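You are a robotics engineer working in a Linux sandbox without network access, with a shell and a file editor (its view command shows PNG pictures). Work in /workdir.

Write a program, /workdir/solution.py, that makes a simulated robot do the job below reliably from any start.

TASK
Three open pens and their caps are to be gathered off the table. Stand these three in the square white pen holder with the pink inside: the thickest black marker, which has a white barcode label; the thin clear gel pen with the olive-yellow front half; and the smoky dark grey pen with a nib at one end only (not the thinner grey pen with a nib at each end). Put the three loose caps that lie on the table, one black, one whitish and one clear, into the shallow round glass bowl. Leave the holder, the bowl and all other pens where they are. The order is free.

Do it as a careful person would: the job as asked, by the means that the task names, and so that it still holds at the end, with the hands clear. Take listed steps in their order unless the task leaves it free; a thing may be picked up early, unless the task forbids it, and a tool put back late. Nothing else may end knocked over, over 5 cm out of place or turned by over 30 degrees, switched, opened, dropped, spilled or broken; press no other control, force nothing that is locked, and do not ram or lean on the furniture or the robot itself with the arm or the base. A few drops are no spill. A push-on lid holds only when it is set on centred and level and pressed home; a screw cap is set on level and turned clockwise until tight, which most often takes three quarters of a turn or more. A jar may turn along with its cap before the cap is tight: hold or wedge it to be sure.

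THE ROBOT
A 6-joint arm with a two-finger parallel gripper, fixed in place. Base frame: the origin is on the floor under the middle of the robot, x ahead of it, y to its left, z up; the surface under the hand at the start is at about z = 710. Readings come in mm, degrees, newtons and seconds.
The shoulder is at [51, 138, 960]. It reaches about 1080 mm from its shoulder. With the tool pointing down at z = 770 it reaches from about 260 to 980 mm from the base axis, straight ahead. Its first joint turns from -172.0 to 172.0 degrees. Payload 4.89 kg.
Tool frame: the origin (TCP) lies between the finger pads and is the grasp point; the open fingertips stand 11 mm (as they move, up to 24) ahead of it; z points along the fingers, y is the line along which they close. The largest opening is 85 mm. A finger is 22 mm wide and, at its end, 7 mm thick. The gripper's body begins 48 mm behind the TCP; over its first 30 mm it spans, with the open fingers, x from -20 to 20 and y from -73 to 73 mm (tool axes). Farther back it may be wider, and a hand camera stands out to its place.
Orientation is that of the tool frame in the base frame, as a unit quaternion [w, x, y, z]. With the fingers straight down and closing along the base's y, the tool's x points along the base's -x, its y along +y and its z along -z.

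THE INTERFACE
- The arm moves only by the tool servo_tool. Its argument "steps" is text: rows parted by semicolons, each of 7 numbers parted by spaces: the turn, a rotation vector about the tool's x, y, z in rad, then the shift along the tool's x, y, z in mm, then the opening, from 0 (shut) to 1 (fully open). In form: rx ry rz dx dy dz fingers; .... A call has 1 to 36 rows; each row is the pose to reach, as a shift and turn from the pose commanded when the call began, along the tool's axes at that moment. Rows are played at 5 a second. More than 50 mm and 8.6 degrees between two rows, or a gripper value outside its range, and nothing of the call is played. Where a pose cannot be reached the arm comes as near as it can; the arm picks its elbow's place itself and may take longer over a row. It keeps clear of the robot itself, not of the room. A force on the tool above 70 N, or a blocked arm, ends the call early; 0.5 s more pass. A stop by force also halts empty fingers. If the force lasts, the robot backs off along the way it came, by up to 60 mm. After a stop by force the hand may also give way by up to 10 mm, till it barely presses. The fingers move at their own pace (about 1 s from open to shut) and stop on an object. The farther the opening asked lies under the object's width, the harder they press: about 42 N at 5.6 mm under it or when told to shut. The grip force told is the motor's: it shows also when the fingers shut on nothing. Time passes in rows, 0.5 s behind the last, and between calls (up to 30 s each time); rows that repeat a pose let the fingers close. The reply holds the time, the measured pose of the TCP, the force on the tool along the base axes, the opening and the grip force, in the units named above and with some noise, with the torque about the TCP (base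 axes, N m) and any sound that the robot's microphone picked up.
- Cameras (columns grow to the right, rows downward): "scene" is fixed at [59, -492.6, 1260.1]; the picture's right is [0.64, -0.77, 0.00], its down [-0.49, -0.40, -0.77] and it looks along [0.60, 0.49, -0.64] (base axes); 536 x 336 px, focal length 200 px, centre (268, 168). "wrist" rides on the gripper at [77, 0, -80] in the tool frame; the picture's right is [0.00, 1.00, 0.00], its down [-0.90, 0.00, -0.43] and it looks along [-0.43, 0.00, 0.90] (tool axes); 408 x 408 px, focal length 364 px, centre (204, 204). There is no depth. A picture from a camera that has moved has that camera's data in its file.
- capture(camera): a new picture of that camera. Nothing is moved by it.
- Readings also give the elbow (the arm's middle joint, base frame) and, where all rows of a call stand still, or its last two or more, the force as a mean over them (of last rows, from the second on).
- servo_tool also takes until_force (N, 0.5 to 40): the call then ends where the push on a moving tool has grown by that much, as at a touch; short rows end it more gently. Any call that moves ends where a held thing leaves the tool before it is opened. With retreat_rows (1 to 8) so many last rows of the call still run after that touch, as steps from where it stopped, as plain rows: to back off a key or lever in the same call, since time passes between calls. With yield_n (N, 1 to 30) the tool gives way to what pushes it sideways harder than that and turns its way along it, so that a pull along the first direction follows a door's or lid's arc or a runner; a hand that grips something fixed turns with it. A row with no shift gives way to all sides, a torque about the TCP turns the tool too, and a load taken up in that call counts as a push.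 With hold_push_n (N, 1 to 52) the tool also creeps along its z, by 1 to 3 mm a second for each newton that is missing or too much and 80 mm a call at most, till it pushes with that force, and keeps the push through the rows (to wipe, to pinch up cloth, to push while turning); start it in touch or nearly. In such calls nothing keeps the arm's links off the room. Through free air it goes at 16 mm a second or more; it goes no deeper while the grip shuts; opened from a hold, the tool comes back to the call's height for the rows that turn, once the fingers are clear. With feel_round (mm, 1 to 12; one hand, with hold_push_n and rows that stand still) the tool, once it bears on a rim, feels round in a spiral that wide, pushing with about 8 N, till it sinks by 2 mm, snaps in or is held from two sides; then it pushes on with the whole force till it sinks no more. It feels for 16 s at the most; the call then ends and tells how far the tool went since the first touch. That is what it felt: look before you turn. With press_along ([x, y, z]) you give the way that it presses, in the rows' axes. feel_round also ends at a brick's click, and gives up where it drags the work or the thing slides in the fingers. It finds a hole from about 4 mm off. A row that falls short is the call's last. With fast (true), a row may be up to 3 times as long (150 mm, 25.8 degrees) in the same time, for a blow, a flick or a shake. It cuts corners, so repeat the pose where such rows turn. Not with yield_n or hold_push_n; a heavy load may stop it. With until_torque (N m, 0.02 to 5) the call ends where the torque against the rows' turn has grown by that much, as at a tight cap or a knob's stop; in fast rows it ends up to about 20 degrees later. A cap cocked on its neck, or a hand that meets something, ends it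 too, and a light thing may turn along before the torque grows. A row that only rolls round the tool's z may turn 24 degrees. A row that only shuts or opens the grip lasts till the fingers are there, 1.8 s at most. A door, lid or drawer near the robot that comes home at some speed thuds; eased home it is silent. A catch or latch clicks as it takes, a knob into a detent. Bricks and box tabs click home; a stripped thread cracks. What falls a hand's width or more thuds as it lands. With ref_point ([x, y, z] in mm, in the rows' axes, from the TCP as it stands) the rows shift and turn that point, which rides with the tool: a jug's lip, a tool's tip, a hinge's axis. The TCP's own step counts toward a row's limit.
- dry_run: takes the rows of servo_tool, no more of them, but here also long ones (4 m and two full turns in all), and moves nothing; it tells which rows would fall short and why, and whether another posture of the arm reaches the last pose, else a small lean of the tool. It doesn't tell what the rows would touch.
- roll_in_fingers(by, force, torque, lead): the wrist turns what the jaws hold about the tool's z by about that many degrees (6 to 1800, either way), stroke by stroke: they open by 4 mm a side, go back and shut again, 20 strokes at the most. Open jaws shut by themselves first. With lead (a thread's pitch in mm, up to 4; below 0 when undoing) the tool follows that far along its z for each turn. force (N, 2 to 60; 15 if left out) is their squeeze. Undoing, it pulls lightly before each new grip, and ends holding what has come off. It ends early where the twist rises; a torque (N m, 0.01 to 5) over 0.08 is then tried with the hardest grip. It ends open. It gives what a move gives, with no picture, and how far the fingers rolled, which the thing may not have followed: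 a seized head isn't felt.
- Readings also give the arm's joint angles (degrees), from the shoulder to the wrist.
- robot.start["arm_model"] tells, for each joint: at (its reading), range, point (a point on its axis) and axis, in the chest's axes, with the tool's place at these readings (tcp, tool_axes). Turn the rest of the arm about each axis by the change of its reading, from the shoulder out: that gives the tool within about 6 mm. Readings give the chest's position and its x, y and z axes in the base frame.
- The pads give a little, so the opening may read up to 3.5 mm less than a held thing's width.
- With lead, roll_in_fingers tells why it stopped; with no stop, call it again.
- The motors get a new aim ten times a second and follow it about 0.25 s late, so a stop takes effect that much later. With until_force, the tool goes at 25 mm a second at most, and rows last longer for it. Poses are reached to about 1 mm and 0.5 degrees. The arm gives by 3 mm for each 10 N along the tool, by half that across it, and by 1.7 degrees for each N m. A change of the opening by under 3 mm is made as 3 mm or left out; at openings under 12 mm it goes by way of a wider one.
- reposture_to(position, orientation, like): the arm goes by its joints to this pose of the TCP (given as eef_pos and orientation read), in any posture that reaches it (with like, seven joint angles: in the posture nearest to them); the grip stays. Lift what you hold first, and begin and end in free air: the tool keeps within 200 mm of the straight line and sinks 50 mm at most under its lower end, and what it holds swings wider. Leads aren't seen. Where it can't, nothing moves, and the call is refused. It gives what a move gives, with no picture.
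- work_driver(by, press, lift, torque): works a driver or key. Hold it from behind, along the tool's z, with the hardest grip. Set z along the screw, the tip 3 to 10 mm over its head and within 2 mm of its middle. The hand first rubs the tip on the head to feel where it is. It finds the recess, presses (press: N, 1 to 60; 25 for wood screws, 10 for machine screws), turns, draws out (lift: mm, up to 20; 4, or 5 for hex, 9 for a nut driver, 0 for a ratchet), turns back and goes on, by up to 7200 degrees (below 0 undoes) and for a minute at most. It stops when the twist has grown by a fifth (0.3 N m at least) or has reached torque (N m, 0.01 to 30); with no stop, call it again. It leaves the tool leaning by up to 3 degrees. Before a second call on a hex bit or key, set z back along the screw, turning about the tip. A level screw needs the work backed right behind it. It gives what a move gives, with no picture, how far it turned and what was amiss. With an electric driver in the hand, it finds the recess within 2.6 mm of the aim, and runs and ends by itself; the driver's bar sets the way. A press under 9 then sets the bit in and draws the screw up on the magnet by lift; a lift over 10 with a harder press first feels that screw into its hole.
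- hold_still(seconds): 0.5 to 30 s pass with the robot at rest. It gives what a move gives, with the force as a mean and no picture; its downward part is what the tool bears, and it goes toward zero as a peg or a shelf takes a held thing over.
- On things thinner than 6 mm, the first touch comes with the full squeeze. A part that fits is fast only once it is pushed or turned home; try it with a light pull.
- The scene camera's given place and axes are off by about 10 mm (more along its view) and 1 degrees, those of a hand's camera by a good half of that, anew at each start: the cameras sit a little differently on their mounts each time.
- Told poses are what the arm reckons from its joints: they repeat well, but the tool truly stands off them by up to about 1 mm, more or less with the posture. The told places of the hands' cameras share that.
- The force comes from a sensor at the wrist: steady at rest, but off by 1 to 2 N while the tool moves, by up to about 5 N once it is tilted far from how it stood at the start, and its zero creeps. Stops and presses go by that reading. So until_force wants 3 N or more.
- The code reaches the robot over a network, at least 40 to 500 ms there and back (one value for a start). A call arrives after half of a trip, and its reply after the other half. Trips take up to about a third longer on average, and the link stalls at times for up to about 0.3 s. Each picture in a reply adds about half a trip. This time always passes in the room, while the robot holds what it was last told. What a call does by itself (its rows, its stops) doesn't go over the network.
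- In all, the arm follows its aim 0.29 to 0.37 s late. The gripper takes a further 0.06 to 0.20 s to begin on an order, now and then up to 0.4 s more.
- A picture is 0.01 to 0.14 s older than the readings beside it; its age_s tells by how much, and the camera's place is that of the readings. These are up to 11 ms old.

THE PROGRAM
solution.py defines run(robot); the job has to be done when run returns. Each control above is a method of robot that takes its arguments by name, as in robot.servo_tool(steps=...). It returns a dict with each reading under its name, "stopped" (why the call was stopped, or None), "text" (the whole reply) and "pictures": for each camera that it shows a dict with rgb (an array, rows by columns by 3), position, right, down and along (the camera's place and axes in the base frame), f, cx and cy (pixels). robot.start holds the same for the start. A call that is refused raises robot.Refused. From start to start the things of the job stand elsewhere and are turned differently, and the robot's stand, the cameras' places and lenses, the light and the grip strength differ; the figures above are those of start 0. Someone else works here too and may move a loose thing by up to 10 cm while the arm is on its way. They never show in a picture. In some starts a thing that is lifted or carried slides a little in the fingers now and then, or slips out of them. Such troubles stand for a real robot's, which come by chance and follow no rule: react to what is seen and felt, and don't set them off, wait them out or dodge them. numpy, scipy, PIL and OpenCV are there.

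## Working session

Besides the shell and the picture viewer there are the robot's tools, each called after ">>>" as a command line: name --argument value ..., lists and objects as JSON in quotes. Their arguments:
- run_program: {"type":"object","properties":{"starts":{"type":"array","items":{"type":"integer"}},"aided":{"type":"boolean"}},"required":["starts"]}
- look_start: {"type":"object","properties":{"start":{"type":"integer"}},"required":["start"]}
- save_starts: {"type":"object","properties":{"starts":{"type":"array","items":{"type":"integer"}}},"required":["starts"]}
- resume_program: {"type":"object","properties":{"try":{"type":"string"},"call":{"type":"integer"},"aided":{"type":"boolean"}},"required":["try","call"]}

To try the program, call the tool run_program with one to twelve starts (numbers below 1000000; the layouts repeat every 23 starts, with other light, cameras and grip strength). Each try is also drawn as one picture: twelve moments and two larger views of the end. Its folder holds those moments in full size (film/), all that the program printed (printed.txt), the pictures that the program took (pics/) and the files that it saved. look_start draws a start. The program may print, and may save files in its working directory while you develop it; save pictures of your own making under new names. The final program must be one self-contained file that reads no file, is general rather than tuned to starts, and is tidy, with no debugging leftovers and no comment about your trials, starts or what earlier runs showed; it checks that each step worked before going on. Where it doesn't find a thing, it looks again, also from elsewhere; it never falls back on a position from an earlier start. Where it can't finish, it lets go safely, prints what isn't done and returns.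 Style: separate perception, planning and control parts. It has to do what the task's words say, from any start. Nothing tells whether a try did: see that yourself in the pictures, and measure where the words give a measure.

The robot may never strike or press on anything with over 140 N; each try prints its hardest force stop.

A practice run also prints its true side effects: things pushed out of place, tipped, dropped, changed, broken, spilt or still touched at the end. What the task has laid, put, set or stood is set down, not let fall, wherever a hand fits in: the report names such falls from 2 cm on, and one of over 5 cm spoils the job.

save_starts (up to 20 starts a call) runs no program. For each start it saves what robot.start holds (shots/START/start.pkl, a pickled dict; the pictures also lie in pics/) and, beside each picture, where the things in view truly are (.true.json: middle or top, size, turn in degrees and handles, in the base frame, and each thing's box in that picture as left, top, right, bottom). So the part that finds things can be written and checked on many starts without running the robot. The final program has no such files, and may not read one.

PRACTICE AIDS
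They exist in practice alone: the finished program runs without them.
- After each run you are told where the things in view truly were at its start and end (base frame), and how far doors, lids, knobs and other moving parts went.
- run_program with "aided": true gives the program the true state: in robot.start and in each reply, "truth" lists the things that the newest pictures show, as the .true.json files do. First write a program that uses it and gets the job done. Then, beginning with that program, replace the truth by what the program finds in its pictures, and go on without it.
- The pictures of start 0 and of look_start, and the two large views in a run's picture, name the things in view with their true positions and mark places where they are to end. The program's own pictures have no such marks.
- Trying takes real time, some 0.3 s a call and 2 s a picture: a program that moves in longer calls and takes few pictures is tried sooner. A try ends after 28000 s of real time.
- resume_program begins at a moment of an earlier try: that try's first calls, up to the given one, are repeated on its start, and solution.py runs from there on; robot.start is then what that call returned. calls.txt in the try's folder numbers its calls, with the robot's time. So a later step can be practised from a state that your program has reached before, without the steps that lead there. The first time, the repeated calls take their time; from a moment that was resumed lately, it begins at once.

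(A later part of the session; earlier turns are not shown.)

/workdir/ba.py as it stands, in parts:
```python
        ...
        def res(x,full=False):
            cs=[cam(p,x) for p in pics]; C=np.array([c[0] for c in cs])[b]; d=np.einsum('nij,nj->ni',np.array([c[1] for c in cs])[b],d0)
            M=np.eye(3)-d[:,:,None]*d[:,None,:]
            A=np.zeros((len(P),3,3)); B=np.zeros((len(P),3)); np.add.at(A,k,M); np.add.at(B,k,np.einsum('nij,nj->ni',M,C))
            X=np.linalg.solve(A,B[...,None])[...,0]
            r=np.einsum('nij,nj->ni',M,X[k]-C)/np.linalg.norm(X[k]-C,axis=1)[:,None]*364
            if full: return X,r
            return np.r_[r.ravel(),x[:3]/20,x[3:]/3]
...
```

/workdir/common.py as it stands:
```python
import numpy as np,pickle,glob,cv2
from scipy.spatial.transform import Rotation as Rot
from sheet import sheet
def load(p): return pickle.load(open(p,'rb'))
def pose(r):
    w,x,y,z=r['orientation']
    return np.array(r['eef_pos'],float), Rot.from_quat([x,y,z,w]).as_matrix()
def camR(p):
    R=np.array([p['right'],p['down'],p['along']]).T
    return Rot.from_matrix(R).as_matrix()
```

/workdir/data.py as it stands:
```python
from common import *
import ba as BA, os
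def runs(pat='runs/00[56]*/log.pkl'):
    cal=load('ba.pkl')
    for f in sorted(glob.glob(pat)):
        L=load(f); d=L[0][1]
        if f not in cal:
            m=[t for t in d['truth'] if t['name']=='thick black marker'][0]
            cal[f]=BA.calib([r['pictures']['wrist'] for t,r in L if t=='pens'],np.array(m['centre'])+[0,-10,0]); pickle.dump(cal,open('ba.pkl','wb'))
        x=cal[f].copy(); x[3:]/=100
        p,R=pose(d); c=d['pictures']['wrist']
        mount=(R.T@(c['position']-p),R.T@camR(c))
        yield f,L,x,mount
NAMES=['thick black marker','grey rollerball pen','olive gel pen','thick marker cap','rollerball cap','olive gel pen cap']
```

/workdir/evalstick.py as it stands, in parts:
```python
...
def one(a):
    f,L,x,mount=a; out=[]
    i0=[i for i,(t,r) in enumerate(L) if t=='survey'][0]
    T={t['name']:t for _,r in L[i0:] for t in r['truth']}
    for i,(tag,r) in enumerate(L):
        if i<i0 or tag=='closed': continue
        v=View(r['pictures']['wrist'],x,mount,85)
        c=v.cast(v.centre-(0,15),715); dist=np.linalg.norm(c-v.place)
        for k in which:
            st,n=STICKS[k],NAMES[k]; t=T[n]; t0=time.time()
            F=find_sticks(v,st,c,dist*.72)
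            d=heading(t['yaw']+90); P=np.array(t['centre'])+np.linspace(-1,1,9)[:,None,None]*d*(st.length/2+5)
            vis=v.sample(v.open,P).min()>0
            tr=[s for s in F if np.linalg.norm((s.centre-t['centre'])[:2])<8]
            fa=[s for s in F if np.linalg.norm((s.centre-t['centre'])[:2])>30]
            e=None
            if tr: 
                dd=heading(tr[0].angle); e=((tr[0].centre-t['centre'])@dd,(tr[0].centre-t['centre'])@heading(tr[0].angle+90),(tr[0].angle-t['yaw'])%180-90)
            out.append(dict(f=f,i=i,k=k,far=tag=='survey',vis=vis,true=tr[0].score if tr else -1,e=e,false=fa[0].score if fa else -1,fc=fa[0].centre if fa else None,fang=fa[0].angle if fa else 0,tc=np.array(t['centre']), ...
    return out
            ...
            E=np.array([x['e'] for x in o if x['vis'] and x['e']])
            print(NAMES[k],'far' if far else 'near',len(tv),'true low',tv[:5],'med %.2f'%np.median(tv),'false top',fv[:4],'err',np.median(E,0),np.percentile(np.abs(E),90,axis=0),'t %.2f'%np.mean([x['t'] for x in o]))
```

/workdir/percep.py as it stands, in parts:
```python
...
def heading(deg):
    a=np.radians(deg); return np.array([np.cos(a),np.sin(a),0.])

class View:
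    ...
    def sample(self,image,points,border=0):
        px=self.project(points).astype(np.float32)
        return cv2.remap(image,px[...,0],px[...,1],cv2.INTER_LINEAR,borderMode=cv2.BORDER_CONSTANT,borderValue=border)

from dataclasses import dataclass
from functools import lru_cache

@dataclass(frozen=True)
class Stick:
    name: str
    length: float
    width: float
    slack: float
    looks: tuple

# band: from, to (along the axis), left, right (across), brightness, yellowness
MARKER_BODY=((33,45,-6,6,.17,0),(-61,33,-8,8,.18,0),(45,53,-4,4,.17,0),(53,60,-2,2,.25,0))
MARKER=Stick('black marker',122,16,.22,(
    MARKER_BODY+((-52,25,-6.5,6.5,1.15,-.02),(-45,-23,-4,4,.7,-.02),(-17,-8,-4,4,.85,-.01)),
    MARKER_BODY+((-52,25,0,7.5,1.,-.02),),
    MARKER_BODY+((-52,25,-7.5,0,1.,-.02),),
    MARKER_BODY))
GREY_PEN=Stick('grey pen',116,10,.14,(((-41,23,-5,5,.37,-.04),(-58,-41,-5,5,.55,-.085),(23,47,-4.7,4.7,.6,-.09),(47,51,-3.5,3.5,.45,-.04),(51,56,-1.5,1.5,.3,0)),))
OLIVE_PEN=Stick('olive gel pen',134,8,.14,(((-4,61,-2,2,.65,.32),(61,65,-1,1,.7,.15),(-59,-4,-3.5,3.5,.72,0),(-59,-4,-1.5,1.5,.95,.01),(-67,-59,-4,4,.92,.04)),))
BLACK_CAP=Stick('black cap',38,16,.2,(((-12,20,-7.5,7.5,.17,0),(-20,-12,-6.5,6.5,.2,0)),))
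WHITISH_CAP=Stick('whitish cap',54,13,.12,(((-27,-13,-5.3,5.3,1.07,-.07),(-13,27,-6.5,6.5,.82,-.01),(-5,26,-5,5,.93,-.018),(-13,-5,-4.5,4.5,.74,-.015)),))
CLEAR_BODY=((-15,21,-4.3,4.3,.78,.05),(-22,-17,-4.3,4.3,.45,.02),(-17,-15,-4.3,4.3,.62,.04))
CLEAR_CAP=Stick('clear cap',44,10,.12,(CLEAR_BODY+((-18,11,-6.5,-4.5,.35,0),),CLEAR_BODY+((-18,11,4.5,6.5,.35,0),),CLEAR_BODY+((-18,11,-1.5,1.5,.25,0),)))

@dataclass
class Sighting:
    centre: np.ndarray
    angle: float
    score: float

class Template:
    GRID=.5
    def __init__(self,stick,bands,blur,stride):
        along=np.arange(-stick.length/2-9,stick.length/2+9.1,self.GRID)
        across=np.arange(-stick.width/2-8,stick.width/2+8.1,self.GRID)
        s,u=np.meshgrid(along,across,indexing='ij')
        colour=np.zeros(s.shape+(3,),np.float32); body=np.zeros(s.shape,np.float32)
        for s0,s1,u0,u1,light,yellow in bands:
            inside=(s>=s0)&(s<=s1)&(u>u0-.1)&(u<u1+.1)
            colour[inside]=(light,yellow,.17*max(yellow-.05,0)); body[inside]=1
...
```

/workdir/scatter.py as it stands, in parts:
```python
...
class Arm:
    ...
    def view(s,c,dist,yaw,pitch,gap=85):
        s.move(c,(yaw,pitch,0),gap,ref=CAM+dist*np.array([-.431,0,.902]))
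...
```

View /workdir/v/a.png

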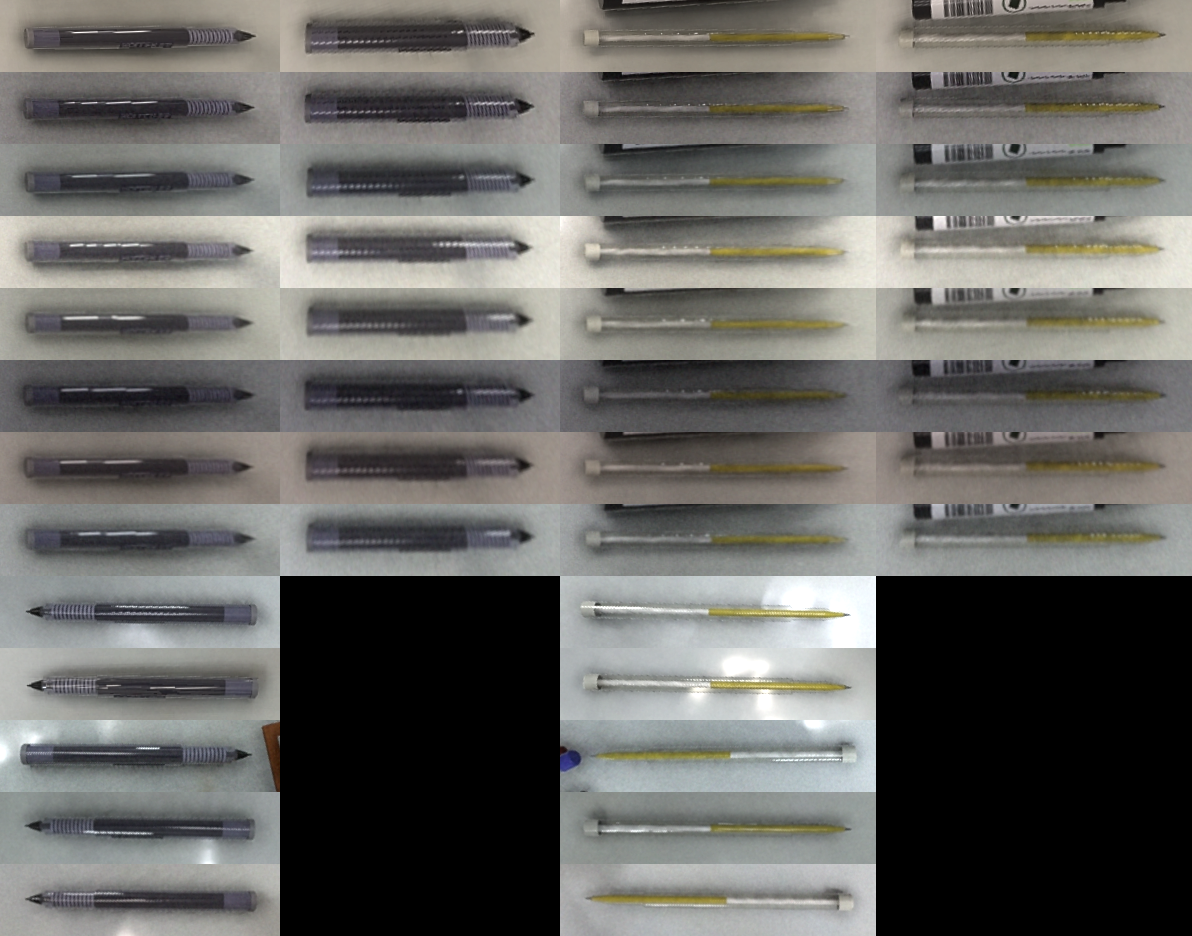

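View /workdir/v/b.png

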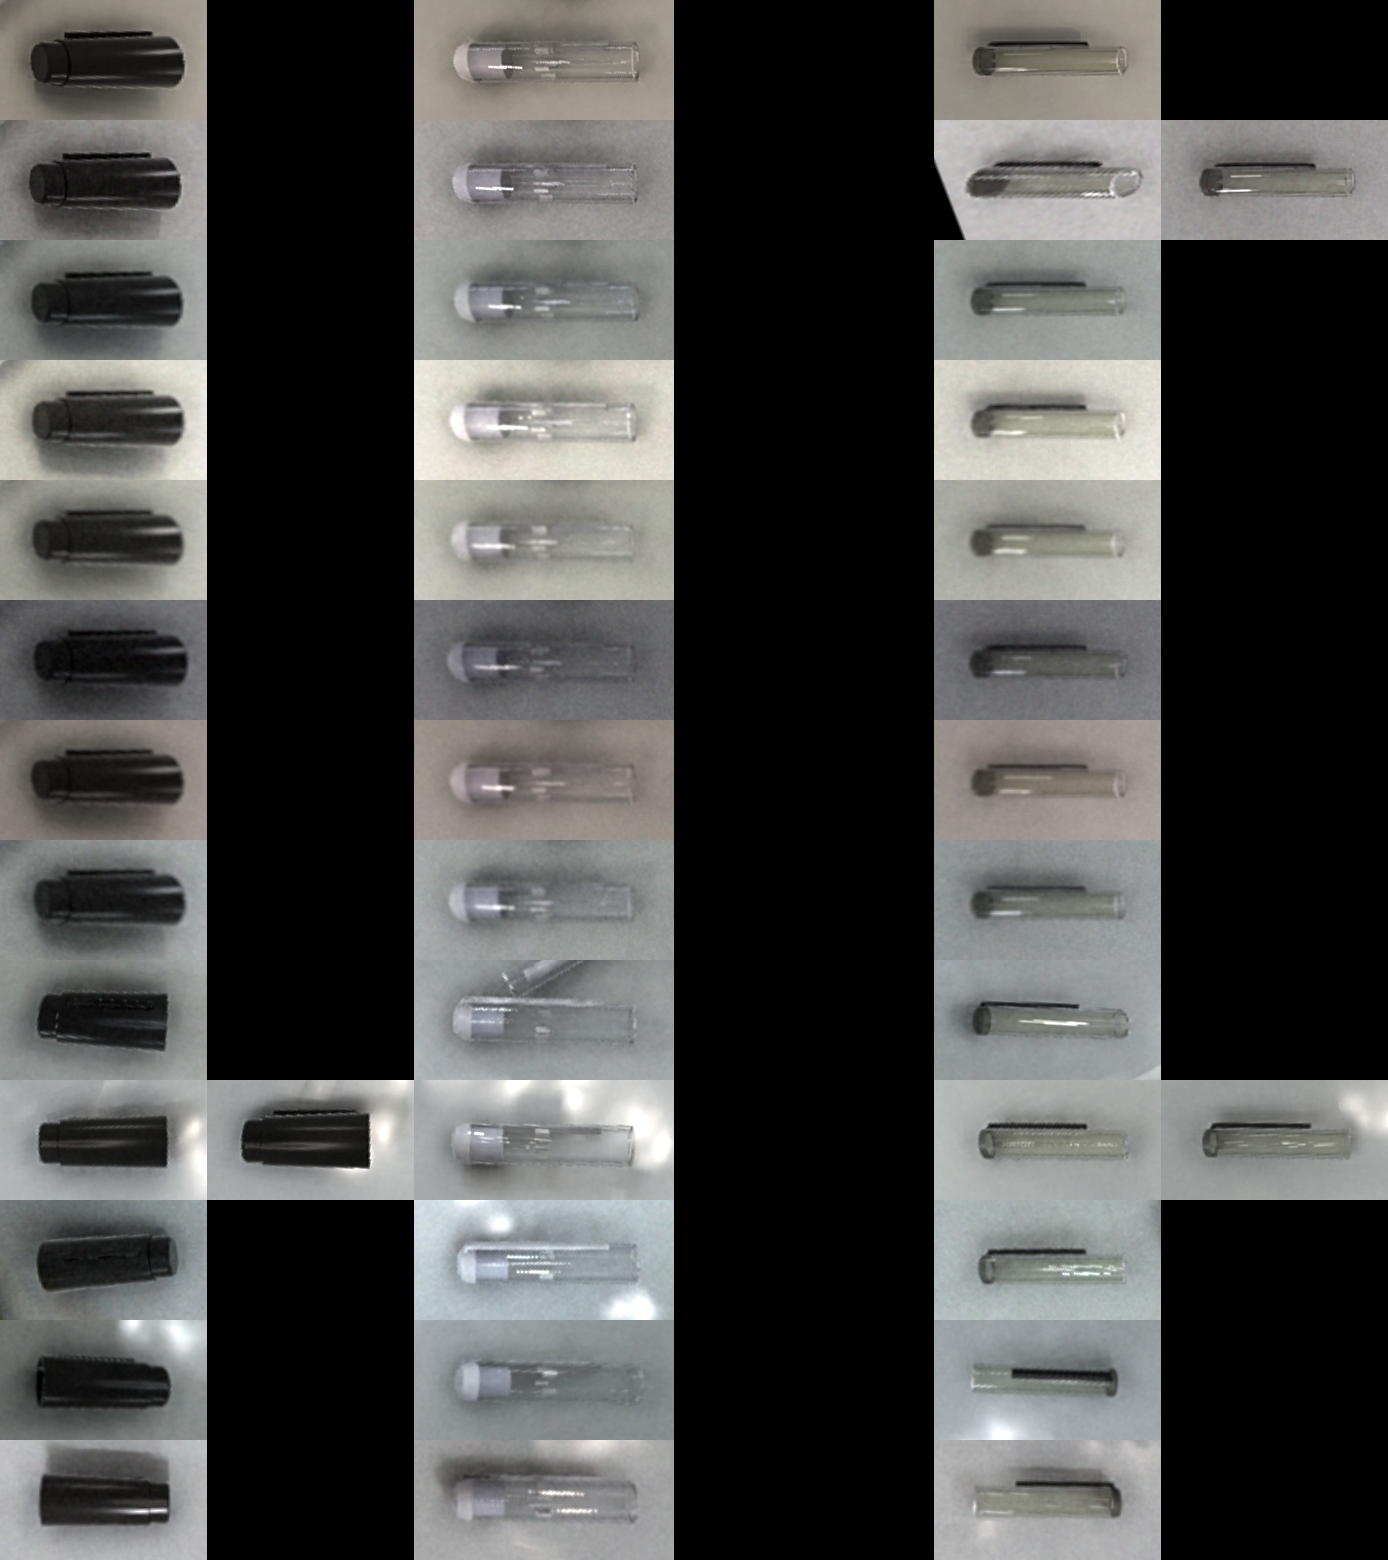

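```bash
cd /workdir && python3 - <<'EOF'
s=open('percep.py').read()
head=s[:s.index('from dataclasses')]
open('percep.py','w').write(head+'''from dataclasses import dataclass
from functools import lru_cache

@dataclass(frozen=True)
class Stick:
    name: str
    length: float
    width: float
    slack: float
    looks: tuple

# band: from, to (along the axis), left, right (across), brightness, yellowness, redness
MARKER_BODY=((33,45,-6,6,.17,0,0),(-61,33,-8,8,.18,0,0),(45,53,-4,4,.17,0,0),(53,60,-2,2,.25,0,0))
MARKER=Stick('black marker',122,16,.22,(
    MARKER_BODY+((-52,25,-6.5,6.5,1.1,-.02,0),(-45,-23,-4,4,.7,-.02,0),(-17,-8,-4,4,.8,-.01,0),(17,25,-4,2,1.1,.15,-.1)),
    MARKER_BODY+((-52,25,0,7,1.,-.02,0),),
    MARKER_BODY+((-52,25,-7,0,1.,-.02,0),),
    MARKER_BODY))
GREY_PEN=Stick('grey pen',116,10,.12,(((-41,23,-5,5,.35,-.04,0),(-58,-41,-5,5,.55,-.085,0),(23,47,-4.7,4.7,.6,-.09,0),(47,51,-3.5,3.5,.45,-.04,0),(51,56,-1.5,1.5,.3,0,0)),))
OLIVE_PEN=Stick('olive gel pen',134,8,.16,(((-4,61,-2,2,.65,.32,.05),(61,65,-1,1,.7,.15,.02),(-59,-4,-3.5,3.5,.72,0,0),(-59,-4,-1.5,1.5,.95,.01,0),(-67,-59,-4,4,.95,.04,0)),))
BLACK_CAP=Stick('black cap',38,16,.12,(((-12,20,-7.5,7.5,.17,0,0),(-20,-12,-6.5,6.5,.2,0,0)),))
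WHITISH_CAP=Stick('whitish cap',54,13,.12,(((-27,-13,-5.3,5.3,1.07,-.07,0),(-13,27,-6.5,6.5,.82,-.01,0),(-5,26,-5,5,.93,-.018,0),(-13,-5,-4.5,4.5,.78,-.015,0)),))
CLEAR_BODY=((-15,21,-4.3,4.3,.78,.05,0),(-22,-17,-4.3,4.3,.45,.02,0),(-17,-15,-4.3,4.3,.62,.04,0))
CLEAR_CAP=Stick('clear cap',44,10,.12,(CLEAR_BODY+((-18,11,-6.5,-4.5,.35,0,0),),CLEAR_BODY+((-18,11,4.5,6.5,.35,0,0),),CLEAR_BODY+((-18,11,-1.5,1.5,.25,0,0),)))

@dataclass
class Sighting:
    centre: np.ndarray
    angle: float
    score: float
    parts: tuple=()

def with_detail(colour,pitch):
    light=np.minimum(colour[...,0],1.3)
    return np.dstack([light,colour[...,1:],light-cv2.GaussianBlur(light,(0,0),3/pitch)])

class Template:
    GRID=.5
    def __init__(self,stick,bands,blur,stride):
        along=np.arange(-stick.length/2-16,stick.length/2+16.1,self.GRID)
        across=np.arange(-stick.width/2-12,stick.width/2+12.1,self.GRID)
        s,u=np.meshgrid(along,across,indexing='ij')
        colour=np.zeros(s.shape+(3,),np.float32); body=np.zeros(s.shape,np.float32)
        for s0,s1,u0,u1,*paint in bands:
            inside=(s>=s0)&(s<=s1)&(u>u0-.1)&(u<u1+.1)
            colour[inside]=paint; body[inside]=1
        halo=cv2.GaussianBlur(body,(0,0),4/self.GRID)
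        colour[...,0]+=(1-body)*(1-.45*halo)
        colour=with_detail(cv2.GaussianBlur(colour,(0,0),blur/self.GRID),self.GRID); body=cv2.GaussianBlur(body,(0,0),blur/self.GRID)
        pick=np.zeros(s.shape,bool)
        pick[tuple(slice(((n-1)%k)//2,None,k) for n,k in zip(s.shape,[int(x/self.GRID) for x in stride]))]=True
        pick&=(np.abs(u)<=stick.width/2+4)&(np.abs(s)<=stick.length/2+9)
        self.s,self.u=s[pick].astype('f4'),u[pick].astype('f4')
        self.colour=colour[pick]; self.body=body[pick]
        self.pattern=self.colour[:,1:]*CH
        self.pattern/=np.linalg.norm(self.pattern)
        play=stick.slack*self.body+.25*(1-self.body)
        self.low,self.high=self.colour[:,0]-play,self.colour[:,0]+play+(self.body<.15)
        self.chroma=(.03+.3*np.abs(self.colour[:,1:3]).sum(1,keepdims=True)).astype('f4')
    def parts(self,seen):
        pattern=seen[...,1:]*CH
        shape=np.einsum('npc,pc->n',pattern,self.pattern)/np.sqrt(np.einsum('npc,npc->n',pattern,pattern)+1e-4*len(self.s))
        off=((seen[...,0]-np.clip(seen[...,0],self.low,self.high))/.1)**2+(((seen[...,1:3]-self.colour[:,1:3])/self.chroma)**2).sum(-1)
        return shape,1-(off/(off+2)).mean(1)
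    def seen(self,chart,poses):
        x,y,a=np.float32(poses).T[:,:,None]
        cos,sin=np.cos(np.radians(a)),np.sin(np.radians(a))
        return chart.at(x+cos*self.s-sin*self.u,y+sin*self.s+cos*self.u)
    def scores(self,chart,poses):
        out=[]
        for part in np.array_split(poses,1+len(poses)*len(self.s)//200000):
            shape,colour=self.parts(self.seen(chart,part))
            out.append(shape*colour**2)
        return np.concatenate(out)
CH=np.float32([2,2,1])
class Chart:
    def __init__(self,view,z,centre,reach,pitch,blur):
        self.pitch=pitch; self.origin=np.asarray(centre[:2])-reach
        steps=np.arange(0,2*reach,pitch)
        x,y=np.meshgrid(self.origin[0]+steps,self.origin[1]+steps,indexing='ij')
        self.points=np.dstack([x,y,np.full_like(x,z)])
        self.seen=view.sample(view.open,self.points)>0
        image=view.sample(view.contrast,self.points); image[~self.seen]=(1,0,0)
        self.image=with_detail(cv2.GaussianBlur(image,(0,0),blur/pitch),pitch)
    def at(self,x,y):
        return cv2.remap(self.image,np.float32((y-self.origin[1])/self.pitch),np.float32((x-self.origin[0])/self.pitch),cv2.INTER_LINEAR,borderValue=(1,0,0,0))

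def climb(score,start,steps,rounds=14):
    """Pattern search"""
    moves=np.array(np.meshgrid(*[(0,-1,1)]*len(start))).reshape(len(start),-1).T
    best,steps=np.array(start,float),np.array(steps,float)
    for _ in range(rounds):
        values=score(best+moves*steps); k=np.argmax(values)
        best=best+moves[k]*steps
        if k==0: steps=steps/2
    return best,float(values[k])

def find_sticks(view,stick,centre,reach,count=3,floor=0):
    z=view.table_z+floor+stick.width/2-.3
    pixel=np.linalg.norm(view.place-(*centre[:2],z))/view.f
    rough=Chart(view,z,centre,reach,1.25,1.3)
    fine=Chart(view,z,centre,reach,max(.5,.8*pixel),.6)
    s0,s1,_,_,*paint=stick.looks[0][0]
    grid=np.s_[::2,::2]
    scale=(stick.slack*1.5,.03+.4*abs(paint[1]),.04+.3*abs(paint[1]))
    off=np.linalg.norm((rough.image[grid][...,:3]-paint)/scale,axis=2).ravel()
    blank=np.linalg.norm((np.array([1,0,0])-paint)/scale)
    order=np.argsort(off)[:2500]; order=order[off[order]<min(1.6,.8*blank)]
    if not len(order): return []
    seeds=rough.points[grid].reshape(-1,3)[order,:2]
    turn=4 if stick.length>80 else 10
    angles=np.arange(0,360,turn)
    arms=(s0+s1)/2*np.column_stack([np.cos(np.radians(angles)),np.sin(np.radians(angles))])
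    poses=np.column_stack([(seeds[:,None]-arms).reshape(-1,2),np.tile(angles,len(seeds))])
    found=[]
    for bands in stick.looks:
        sparse=Template(stick,bands,np.hypot(1.3,pixel),(stick.length/10+1,stick.width/4+1))
        keep=poses[np.argsort(-sparse.scores(rough,poses))[:3000]]
        values=Template(stick,bands,np.hypot(1.3,pixel),(3,2)).scores(rough,keep)
        dense=Template(stick,bands,np.hypot(.6,pixel),(1.5,.5 if pixel<.8 else 1))
        for _ in range(count+2):
            if values.max()<0: break
            start=keep[np.argmax(values)]
            values[(np.hypot(*(keep[:,:2]-start[:2]).T)<8)&(np.cos(np.radians(keep[:,2]-start[2]))>.9)]=-9
            pose,value=climb(lambda p:dense.scores(fine,p),start,(1,1,turn/3))
            found.append(Sighting(np.array([*pose[:2],z]),pose[2],value,tuple(x[0] for x in dense.parts(dense.seen(fine,pose[None])))+(stick.looks.index(bands),)))
    return distinct(found,12)[:count]

def distinct(found,apart):
    kept=[]
    for s in sorted(found,key=lambda s:-s.score):
        if all(np.linalg.norm(s.centre-k.centre)>apart for k in kept): kept.append(s)
    return kept
STICKS=[MARKER,GREY_PEN,OLIVE_PEN,BLACK_CAP,WHITISH_CAP,CLEAR_CAP]
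''')
s=open('evalstick.py').read()
s=s.replace("t=time.time()-t0))","t=time.time()-t0,tp=tr[0].parts if tr else (0,0,0),fp=fa[0].parts if fa else (0,0,0)))")
s=s.replace("'t %.2f'%np.mean([x['t'] for x in o]))","'t %.2f'%np.mean([x['t'] for x in o]),'parts',np.median([x['tp'][:2] for x in o if x['vis']],0),np.array(max(o,key=lambda x:x['false'])['fp']))")
open('evalstick.py','w').write(s)
EOF
time OMP_NUM_THREADS=1 OPENBLAS_NUM_THREADS=1 python3 evalstick.py 012345
```

```text
Still running in the background as job /tmp/bash_jobs.1000/d247e6ec322c (pid 2023).
```

```bash
cat /tmp/bash_jobs.1000/d247e6ec322c/stdout /tmp/bash_jobs.1000/d247e6ec322c/stderr
```

```text
thick black marker far 22 true low [-1.    0.25  0.27  0.28  0.29] med 0.37 false top [0.41 0.4  0.4  0.39] err [ 1.53  1.52 -0.5 ] [2.84 6.53 0.96] t 3.47 parts [0.59 0.79] [0.59 0.84 1.  ]
thick black marker near 37 true low [-1.   -1.   -1.    0.25  0.26] med 0.34 false top [0.34 0.34 0.32 0.31] err [-0.05  0.1  -0.48] [2.57 2.17 1.05] t 3.29 parts [0.63 0.74] [0.55 0.79 2.  ]
grey rollerball pen far 23 true low [0.48 0.58 0.6  0.61 0.61] med 0.68 false top [0.39 0.33 0.3  0.28] err [-0.16  0.61 -0.06] [4.55 2.74 0.77] t 0.88 parts [0.82 0.91] [0.67 0.76 0.  ]
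grey rollerball pen near 37 true low [0.39 0.45 0.46 0.46 0.46] med 0.56 false top [0.22 0.21 0.18 0.18] err [ 0.13 -0.33 -0.23] [0.81 1.27 0.98] t 0.72 parts [0.73 0.88] [0.43 0.72 0.  ]
olive gel pen far 25 true low [0.63 0.69 0.71 0.73 0.74] med 0.79 false top [0.87 0.86 0.86 0.85] err [-1.06  0.82  0.17] [4.4  2.35 1.34] t 0.45 parts [0.95 0.91] [0.97 0.95 0.  ]
olive gel pen near 37 true low [0.59 0.66 0.66 0.67 0.69] med 0.74 false top [0.81 0.79 0.79 0.78] err [-0.71  0.01 -0.08] [1.09 0.65 0.82] t 0.37 parts [0.95 0.88] [0.93 0.93 0.  ]
thick marker cap far 27 true low [0.45 0.48 0.49 0.49 0.52] med 0.58 false top [0.57 0.45 0.43 0.43] err [0.05 0.25 0.  ] [3.06 2.73 2.46] t 0.37 parts [0.73 0.9 ] [0.76 0.86 0.  ]
thick marker cap near 14 true low [0.35 0.37 0.38 0.38 0.38] med 0.40 false top [0.5  0.45 0.41 0.39] err [-1.9   0.57  1.93] [2.54 1.54 2.8 ] t 0.34 parts [0.55 0.85] [0.75 0.82 0.  ]
rollerball cap far 30 true low [-1.   -1.    0.4   0.41  0.45] med 0.51 false top [0.59 0.59 0.54 0.54] err [ 1.44  0.57 -0.97] [4.16 3.43 5.38] t 0.40 parts [0.6  0.93] [0.69 0.93 0.  ]
rollerball cap near 14 true low [-1.    0.3   0.39  0.39  0.49] med 0.54 false top [0.54 0.47 0.47 0.47] err [ 0.63 -0.28 -1.69] [2.16 1.29 2.51] t 0.36 parts [0.64 0.93] [0.66 0.9  0.  ]
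olive gel pen cap far 22 true low [-1.    0.33  0.64  0.66  0.69] med 0.77 false top [0.57 0.54 0.54 0.52] err [0.31 0.17 0.46] [4.33 3.08 2.04] t 1.63 parts [0.85 0.95] [0.71 0.9  2.  ]
olive gel pen cap near 17 true low [0.36 0.48 0.54 0.64 0.68] med 0.72 false top [0.5  0.49 0.46 0.46] err [0.33 1.24 0.65] [5.83 1.9  1.84] t 1.05 parts [0.81 0.94] [0.74 0.82 2.  ]

real	10m1.375s
user	18m24.893s
sys	0m12.771s
```

```bash
cd /workdir && cat > showfalse.py <<'EOF'
from data import *
from percep import *
import sys
O=load('ev.pkl'); R={f:(L,x,m) for f,L,x,m in runs()}
def patch(o,c,ang):
    L,x,m=R[o['f']]; v=View(L[o['i']][1]['pictures']['wrist'],x,m,85)
    k=o['k']; res=.7 if k<3 else .45
    s=(np.arange(230)-115)*res; u=(np.arange(90)-45)*res
    P=c+s[None,:,None]*heading(ang)+u[:,None,None]*heading(ang+90)
    im=v.sample(v.rgb,P); return np.clip(im*(150/np.median(v.rgb)),0,255).astype('u1')
rows=[]
for k in [int(c) for c in sys.argv[1]]:
    for key in ('false','true'):
      row=[]
      for far in (True,False):
        o=[x for x in O if x['k']==k and x['far']==far and (key=='false' or x['vis'])]
        o=sorted(o,key=lambda x:-x['false'] if key=='false' else x['true'])[:3]
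        for x in o:
            im=patch(x,x['fc'],x['fang']) if key=='false' else patch(x,x['tc'],x['tang'])
            cv2.putText(im,'%s %.2f %s %d'%(key[0],x[key],x['f'][7:-8],x['i']),(2,12),0,.4,(255,0,0),1); row.append(im)
      rows.append(np.hstack(row))
cv2.imwrite('v/a.png',np.vstack(rows)[:,:,::-1])
EOF
python3 showfalse.py 012345
```

```text
(no output)
```

View /workdir/v/a.png

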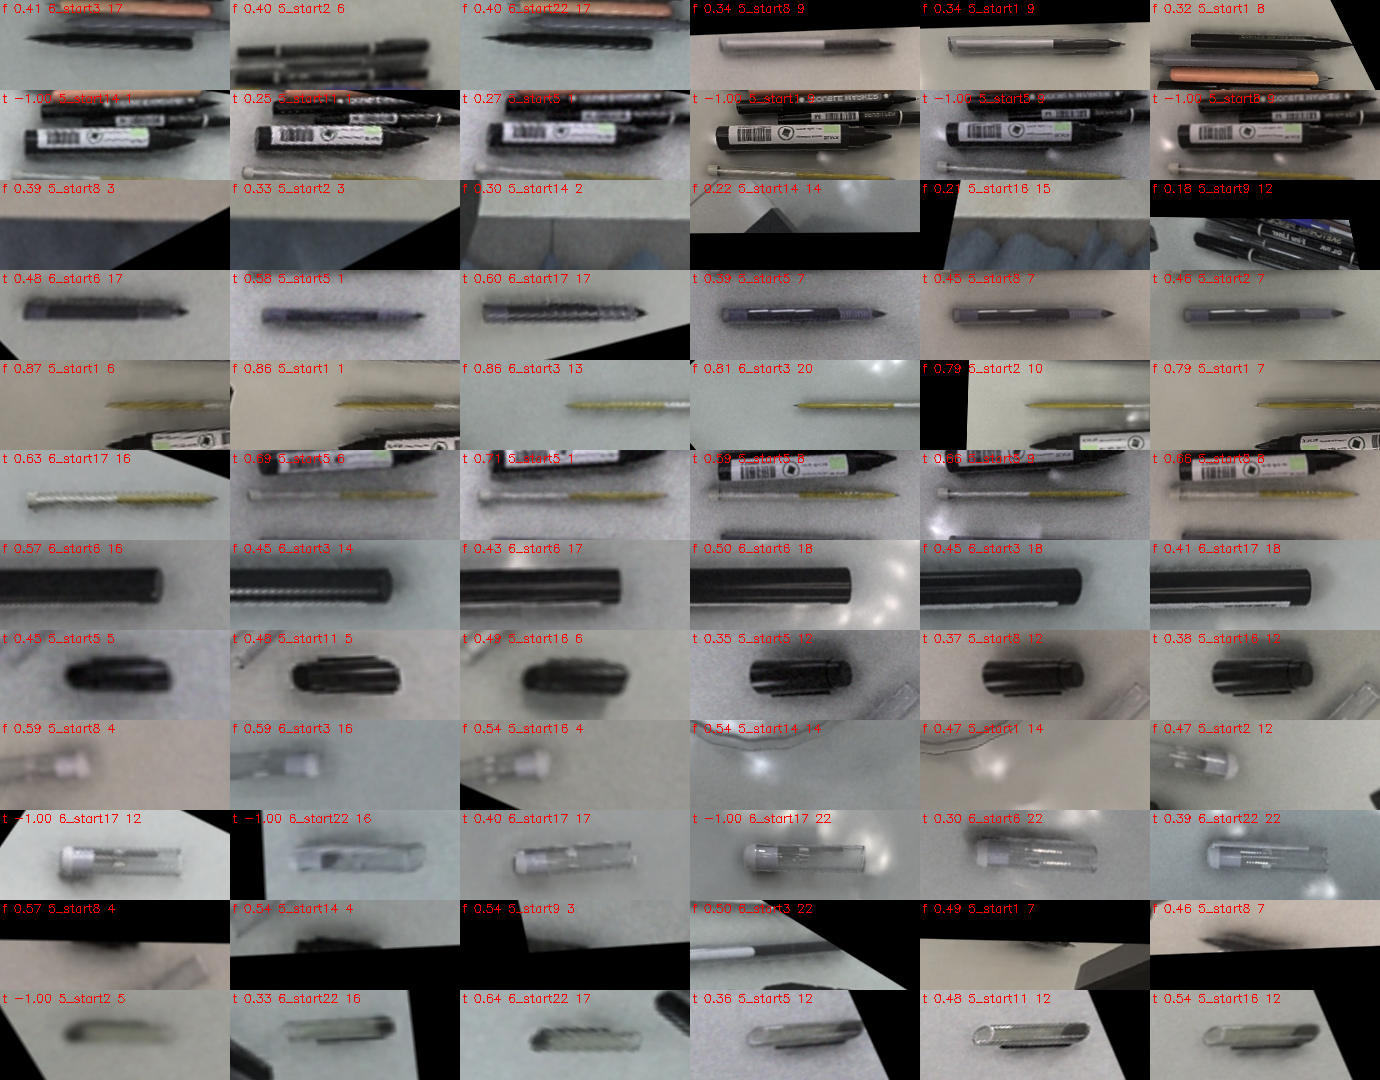

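```bash
cd /workdir && python3 - <<'EOF'
s=open('percep.py').read()
head=s[:s.index('from dataclasses')]
open('view_.py','w').write(head)
open('percep.py','w').write('''from view_ import *
from dataclasses import dataclass
from functools import lru_cache

@dataclass(frozen=True)
class Stick:
    name: str
    length: float
    width: float
    looks: tuple

# band: from, to (along the axis), left, right (across), brightness, its tolerance, yellowness
MARKER_BODY=((25,34,-8,8,.18,.1,0),(-61,-52,-8,8,.18,.1,0),(-52,25,-8,8,.18,.12,0),(34,45,-6,6,.17,.1,0),(45,53,-4,4,.17,.12,0),(53,60,-2,2,.25,.15,0))
MARKER=Stick('black marker',122,16,(
    MARKER_BODY+((-52,25,-6.5,6.5,1.1,.3,-.02),(-45,-23,-4,4,.7,.2,-.02),(-17,-8,-4,4,.8,.25,-.01),(17,25,-4,2,1.1,.3,.12)),
    MARKER_BODY+((-52,25,-2,7.5,.9,.3,-.02),),
    MARKER_BODY+((-52,25,-7.5,2,.9,.3,-.02),),
    MARKER_BODY+((-52,25,4,8,.8,.3,-.02),),
    MARKER_BODY+((-52,25,-8,-4,.8,.3,-.02),),
    MARKER_BODY))
GREY_PEN=Stick('grey pen',116,10,(((23,47,-4.7,4.7,.6,.12,-.09),(-41,23,-5,5,.35,.1,-.04),(-58,-41,-5,5,.55,.1,-.085),(47,51,-3.5,3.5,.45,.12,-.04),(51,56,-1.5,1.5,.3,.12,0)),))
OLIVE_PEN=Stick('olive gel pen',134,8,(((-4,61,-2,2,.65,.12,.32),(61,65,-1,1,.7,.12,.15),(-59,-4,-3.5,3.5,.72,.15,0),(-59,-4,-1.5,1.5,.95,.15,.01),(-67,-59,-4,4,.95,.15,.04)),))
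BLACK_CAP=Stick('black cap',38,16,(((-12,20,-7.5,7.5,.17,.1,0),(-20,-12,-6.5,6.5,.2,.1,0)),))
WHITISH_CAP=Stick('whitish cap',54,13,(((-27,-13,-5.3,5.3,1.07,.12,-.07),(-13,27,-6.5,6.5,.82,.1,-.01),(-5,26,-5,5,.93,.1,-.018),(-13,-5,-4.5,4.5,.78,.12,-.015)),))
CLEAR_BODY=((-15,21,-4.3,4.3,.78,.1,.05),(-22,-17,-4.3,4.3,.45,.12,.02),(-17,-15,-4.3,4.3,.62,.15,.04))
CLEAR_CAP=Stick('clear cap',44,10,(CLEAR_BODY+((-18,11,-6.5,-4.5,.35,.15,0),),CLEAR_BODY+((-18,11,4.5,6.5,.35,.15,0),),CLEAR_BODY+((-18,11,-1.5,1.5,.25,.15,0),)))

@dataclass
class Sighting:
    centre: np.ndarray
    angle: float
    score: float
    parts: tuple=()

def with_detail(colour,pitch):
    light=np.minimum(colour[...,0],1.3)
    return np.dstack([light,colour[...,1],light-cv2.GaussianBlur(light,(0,0),3/pitch)])

class Template:
    GRID=.5
    def __init__(self,stick,bands,blur,stride):
        along=np.arange(-stick.length/2-16,stick.length/2+16.1,self.GRID)
        across=np.arange(-stick.width/2-12,stick.width/2+12.1,self.GRID)
        s,u=np.meshgrid(along,across,indexing='ij')
        owner=np.full(s.shape,-1)
        for k,(s0,s1,u0,u1,*_) in enumerate(bands):
            owner[(s>=s0)&(s<=s1)&(u>u0-.1)&(u<u1+.1)]=k
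        paint=np.float32([band[4:] for band in bands]+[(1,.2,0)])[owner]
        body=np.float32(owner>=0)
        paint[...,0]-=(1-body)*.45*cv2.GaussianBlur(body,(0,0),4/self.GRID)
        paint=cv2.GaussianBlur(paint,(0,0),blur/self.GRID)
        pick=np.zeros(s.shape,bool)
        pick[tuple(slice(((n-1)%k)//2,None,k) for n,k in zip(s.shape,[int(x/self.GRID) for x in stride]))]=True
        pick&=(np.abs(u)<=stick.width/2+4)&(np.abs(s)<=stick.length/2+10)
        self.s,self.u=np.float32(s[pick]),np.float32(u[pick])
        self.colour=with_detail(paint[...,::2],self.GRID)[pick]
        self.pattern=self.colour[:,1:]*CH
        self.pattern/=np.linalg.norm(self.pattern)
        owner=owner[pick]
        beyond=np.abs(self.s)>stick.length/2+4
        piece=np.round(self.s/18)
        side=np.sign(self.u)*(np.abs(self.u)>3)
        key=np.where(beyond[:,None],np.column_stack([0*owner-2,np.sign(self.s),0*side]),np.column_stack([owner,piece,side]))
        keys,index,counts=np.unique(key,axis=0,return_inverse=True,return_counts=True)
        self.cells=np.float32(index.ravel()==np.arange(len(keys))[:,None])/np.float32(counts[:,None])
        self.keys=keys
        self.expected=self.cells@self.colour[:,:2]
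        self.tolerance=np.column_stack([self.cells@paint[...,1][pick],.015+.3*np.abs(self.expected[:,1])]).astype('f4')
        area=counts*stride[0]*stride[1]
        self.weight=np.float32(np.minimum(area/60,1)*np.select([keys[:,0]==-1,keys[:,0]==-2],[.15,1.5],1))
    def residual(self,seen):
        return np.stack([seen[...,k]@self.cells.T for k in (0,1)],-1)-self.expected
    def parts(self,seen):
        pattern=(seen[...,1:]*CH).reshape(len(seen),-1)
        shape=pattern@self.pattern.ravel()/np.sqrt(np.einsum('np,np->n',pattern,pattern)+1e-4*len(self.s))
        excess=np.maximum(np.abs(self.residual(seen))/self.tolerance-.7,0)
        penalty=np.minimum((excess**2).sum(-1),3)@self.weight
        return shape,np.exp(-penalty/np.sqrt(self.weight.sum())/2)
    def seen(self,chart,poses):
        x,y,a=np.float32(poses).T[:,:,None]
        cos,sin=np.cos(np.radians(a)),np.sin(np.radians(a))
        return chart.at(x+cos*self.s-sin*self.u,y+sin*self.s+cos*self.u)
    def scores(self,chart,poses):
        shape,colour=self.parts(self.seen(chart,poses))
        return shape*colour
    def misfits(self,chart,poses):
        out=[]
        for part in np.array_split(poses,1+len(poses)//8000):
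            seen=self.seen(chart,part)
            out.append(np.minimum(np.abs(seen[...,0]-self.colour[:,0]),.3).sum(1)+2*np.abs(seen[...,1]-self.colour[:,1]).sum(1))
        return np.concatenate(out)
CH=np.float32([1.5,1])
class Chart:
    def __init__(self,view,z,centre,reach,pitch,blur):
        self.pitch=pitch; self.origin=np.float32(centre[:2]-reach)
        steps=np.arange(0,2*reach,pitch)
        x,y=np.meshgrid(self.origin[0]+steps,self.origin[1]+steps,indexing='ij')
        self.points=np.dstack([x,y,np.full_like(x,z)])
        self.seen=view.sample(view.open,self.points)>0
        image=view.sample(view.contrast,self.points); image[~self.seen]=(1,0,0)
        self.image=with_detail(cv2.GaussianBlur(image,(0,0),blur/pitch),pitch)
    def at(self,x,y):
        return cv2.remap(self.image,(y-self.origin[1])/self.pitch,(x-self.origin[0])/self.pitch,cv2.INTER_LINEAR,borderValue=(1,0,0,0))

def climb(score,start,steps,rounds=14):
    """Pattern search"""
    moves=np.array(np.meshgrid(*[(0,-1,1)]*len(start))).reshape(len(start),-1).T
    best,steps=np.array(start,float),np.array(steps,float)
    for _ in range(rounds):
        values=score(best+moves*steps); k=np.argmax(values)
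        best=best+moves[k]*steps
        if k==0: steps=steps/2
    return best,float(values[k])

@lru_cache(None)
def template(stick,bands,blur,stride): return Template(stick,bands,blur,stride)

def find_sticks(view,stick,centre,reach,count=3,floor=0):
    z=view.table_z+floor+stick.width/2-.3
    pixel=round(np.linalg.norm(view.place-(*centre[:2],z))/view.f,1)
    rough=Chart(view,z,centre,reach,1.25,1.5)
    fine=Chart(view,z,centre,reach,max(.6,.8*pixel),.6)
    s0,s1,_,_,light,slack,yellow=stick.looks[0][0]
    grid=np.s_[::2,::2]
    scale=(slack*1.5,.03+.4*abs(yellow))
    off=np.linalg.norm((rough.image[grid][...,:2]-(light,yellow))/scale,axis=2).ravel()
    blank=np.linalg.norm((np.array([1,0])-(light,yellow))/scale)
    order=np.argsort(off)[:2000]; order=order[off[order]<min(1.8,.8*blank)]
    if not len(order): return []
    seeds=rough.points[grid].reshape(-1,3)[order,:2]
    turn=4 if stick.length>80 else 10
    angles=np.arange(0,360,turn)
    arms=(s0+s1)/2*np.column_stack([np.cos(np.radians(angles)),np.sin(np.radians(angles))])
    poses=np.column_stack([(seeds[:,None]-arms).reshape(-1,2),np.tile(angles,len(seeds))])
    starts=[]
    for bands in stick.looks:
        sparse=template(stick,bands,np.hypot(1.5,pixel),(stick.length/9+1.5,stick.width/2+2))
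        keep=poses[np.argsort(sparse.misfits(rough,poses))[:2500]]
        values=template(stick,bands,np.hypot(1.5,pixel),(3,2)).scores(rough,keep)
        for _ in range(count+2):
            k=np.argmax(values); starts.append((values[k],keep[k],bands))
            values[(np.hypot(*(keep[:,:2]-keep[k,:2]).T)<8)&(np.cos(np.radians(keep[:,2]-keep[k,2]))>.9)]=-9
    found=[]
    for value,start,bands in sorted(starts,key=lambda s:-s[0])[:count+2+len(stick.looks)]:
        dense=template(stick,bands,np.hypot(.6,pixel),(1.5,.5 if pixel<.8 else 1))
        pose,value=climb(lambda p:dense.scores(fine,p),start,(1,1,turn/3))
        c=np.array([*pose[:2],z])
        outline=c+np.linspace(-1,1,9)[:,None,None]*(stick.length/2+3)*heading(pose[2])+np.array([[-1],[1]])*(stick.width/2+2)*heading(pose[2]+90)
        value*=view.sample(view.open,outline).mean()**2
        found.append(Sighting(c,pose[2],value,tuple(x[0] for x in dense.parts(dense.seen(fine,pose[None])))+(stick.looks.index(bands),)))
    return distinct(found,12)[:count]

def distinct(found,apart):
    kept=[]
    for s in sorted(found,key=lambda s:-s.score):
        if all(np.linalg.norm(s.centre-k.centre)>apart for k in kept): kept.append(s)
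    return kept
STICKS=[MARKER,GREY_PEN,OLIVE_PEN,BLACK_CAP,WHITISH_CAP,CLEAR_CAP]
''')
EOF
cat > resid.py <<'EOF'
from data import *
from percep import *
import sys,os
np.set_printoptions(linewidth=200,precision=2,suppress=True)
def positives():
    if os.path.exists('pos.pkl'): return load('pos.pkl')
    out=[]
    for f,L,x,mount in runs():
        i0=[i for i,(t,r) in enumerate(L) if t=='survey'][0]
        T={t['name']:t for _,r in L[i0:] for t in r['truth']}
        for i,(tag,r) in enumerate(L):
            if i<i0 or tag=='closed': continue
            v=View(r['pictures']['wrist'],x,mount,85)
            for k,st in enumerate(STICKS):
                t=T[NAMES[k]]; c=np.array(t['centre'],float)
                P=c+np.linspace(-1,1,9)[:,None,None]*heading(t['yaw']+90)*(st.length/2+8)
                if v.sample(v.open,P).min()==0 or c[2]>725: continue
                z=710+st.width/2-.3; pixel=round(np.linalg.norm(v.place-c)/v.f,1)
                ch=Chart(v,z,c,st.length/2+25,max(.6,.8*pixel),.6); ch.points=None
                out.append((k,f,i,pixel,ch,c,t['yaw']+90))
    pickle.dump(out,open('pos.pkl','wb')); return out
POS=positives()
for k in [int(c) for c in sys.argv[1]]:
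    st=STICKS[k]; res={}; S=[]
    for kk,f,i,pixel,ch,c,yaw in POS:
        if kk!=k: continue
        best=None
        for j,b in enumerate(st.looks):
            tp=template(st,b,np.hypot(.6,pixel),(1.5,.5 if pixel<.8 else 1))
            for a in (yaw,yaw+180):
                p,val=climb(lambda p:tp.scores(ch,p),(*c[:2],a),(1,1,1),8)
                if best is None or val>best[0]: best=(val,j,p,tp)
        val,j,p,tp=best; seen=tp.seen(ch,p[None]); r=tp.residual(seen)[0]
        S.append((val,*[x[0] for x in tp.parts(seen)],j,pixel))
        for key,rr,w,tol in zip(tp.keys,r,tp.weight,tp.tolerance):
            if w>.1: res.setdefault((j if key[0]>=(6 if k==0 else 3 if k==5 else 99) else 0,int(key[0]),int(key[1]) if len(sys.argv)>2 else 0,int(abs(key[2]))),[]).append((*rr,*tol,pixel))
    S=np.array(S); print(st.name,len(S),'score/shape/colour pct',np.percentile(S[:,:3],[3,50],axis=0).T.ravel(),np.bincount(S[:,3].astype(int)))
    for key in sorted(res):
        a=np.array(res[key]); n=a[:,4]<.9
        print('  ',key,len(a),'L %.2f/%.2f sd %.2f tol %.2f | Y %.3f/%.3f sd %.3f tol %.3f'%(a[n,0].mean() if n.any() else 9,a[~n,0].mean() if (~n).any() else 9,a[:,0].std(),a[:,2].mean(),a[n,1].mean() if n.any() else 9,a[~n,1].mean() if (~n).any() else 9,a[:,1].std(),a[:,3].mean()))
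EOF
export OMP_NUM_THREADS=1 OPENBLAS_NUM_THREADS=1; time python3 resid.py 012345
```

```text
Traceback (most recent call last):
  File "/workdir/resid.py", line 31, in <module>
    p,val=climb(lambda p:tp.scores(ch,p),(*c[:2],a),(1,1,1),8)
          ~~~~~^^^^^^^^^^^^^^^^^^^^^^^^^^^^^^^^^^^^^^^^^^^^^^^
  File "/workdir/percep.py", line 110, in climb
    values=score(best+moves*steps); k=np.argmax(values)
  File "/workdir/resid.py", line 31, in <lambda>
    p,val=climb(lambda p:tp.scores(ch,p),(*c[:2],a),(1,1,1),8)
                         ~~~~~~~~~^^^^^^
  File "/workdir/percep.py", line 84, in scores
    shape,colour=self.parts(self.seen(chart,poses))
                            ~~~~~~~~~^^^^^^^^^^^^^
  File "/workdir/percep.py", line 82, in seen
    return chart.at(x+cos*self.s-sin*self.u,y+sin*self.s+cos*self.u)
           ~~~~~~~~^^^^^^^^^^^^^^^^^^^^^^^^^^^^^^^^^^^^^^^^^^^^^^^^^
  File "/workdir/percep.py", line 103, in at
    return cv2.remap(self.image,(y-self.origin[1])/self.pitch,(x-self.origin[0])/self.pitch,cv2.INTER_LINEAR,borderValue=(1,0,0,0))
           ~~~~~~~~~^^^^^^^^^^^^^^^^^^^^^^^^^^^^^^^^^^^^^^^^^^^^^^^^^^^^^^^^^^^^^^^^^^^^^^^^^^^^^^^^^^^^^^^^^^^^^^^^^^^^^^^^^^^^^^^
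cv2.error: OpenCV(4.12.0) /io/opencv/modules/imgproc/src/imgwarp.cpp:1821: error: (-215:Assertion failed) ((map1.type() == CV_32FC2 || map1.type() == CV_16SC2) && map2.empty()) || (map1.type() == CV_32FC1 && map2.type() == CV_32FC1) in function 'remap'


real	0m3.957s
user	0m2.712s
sys	0m0.887s
```

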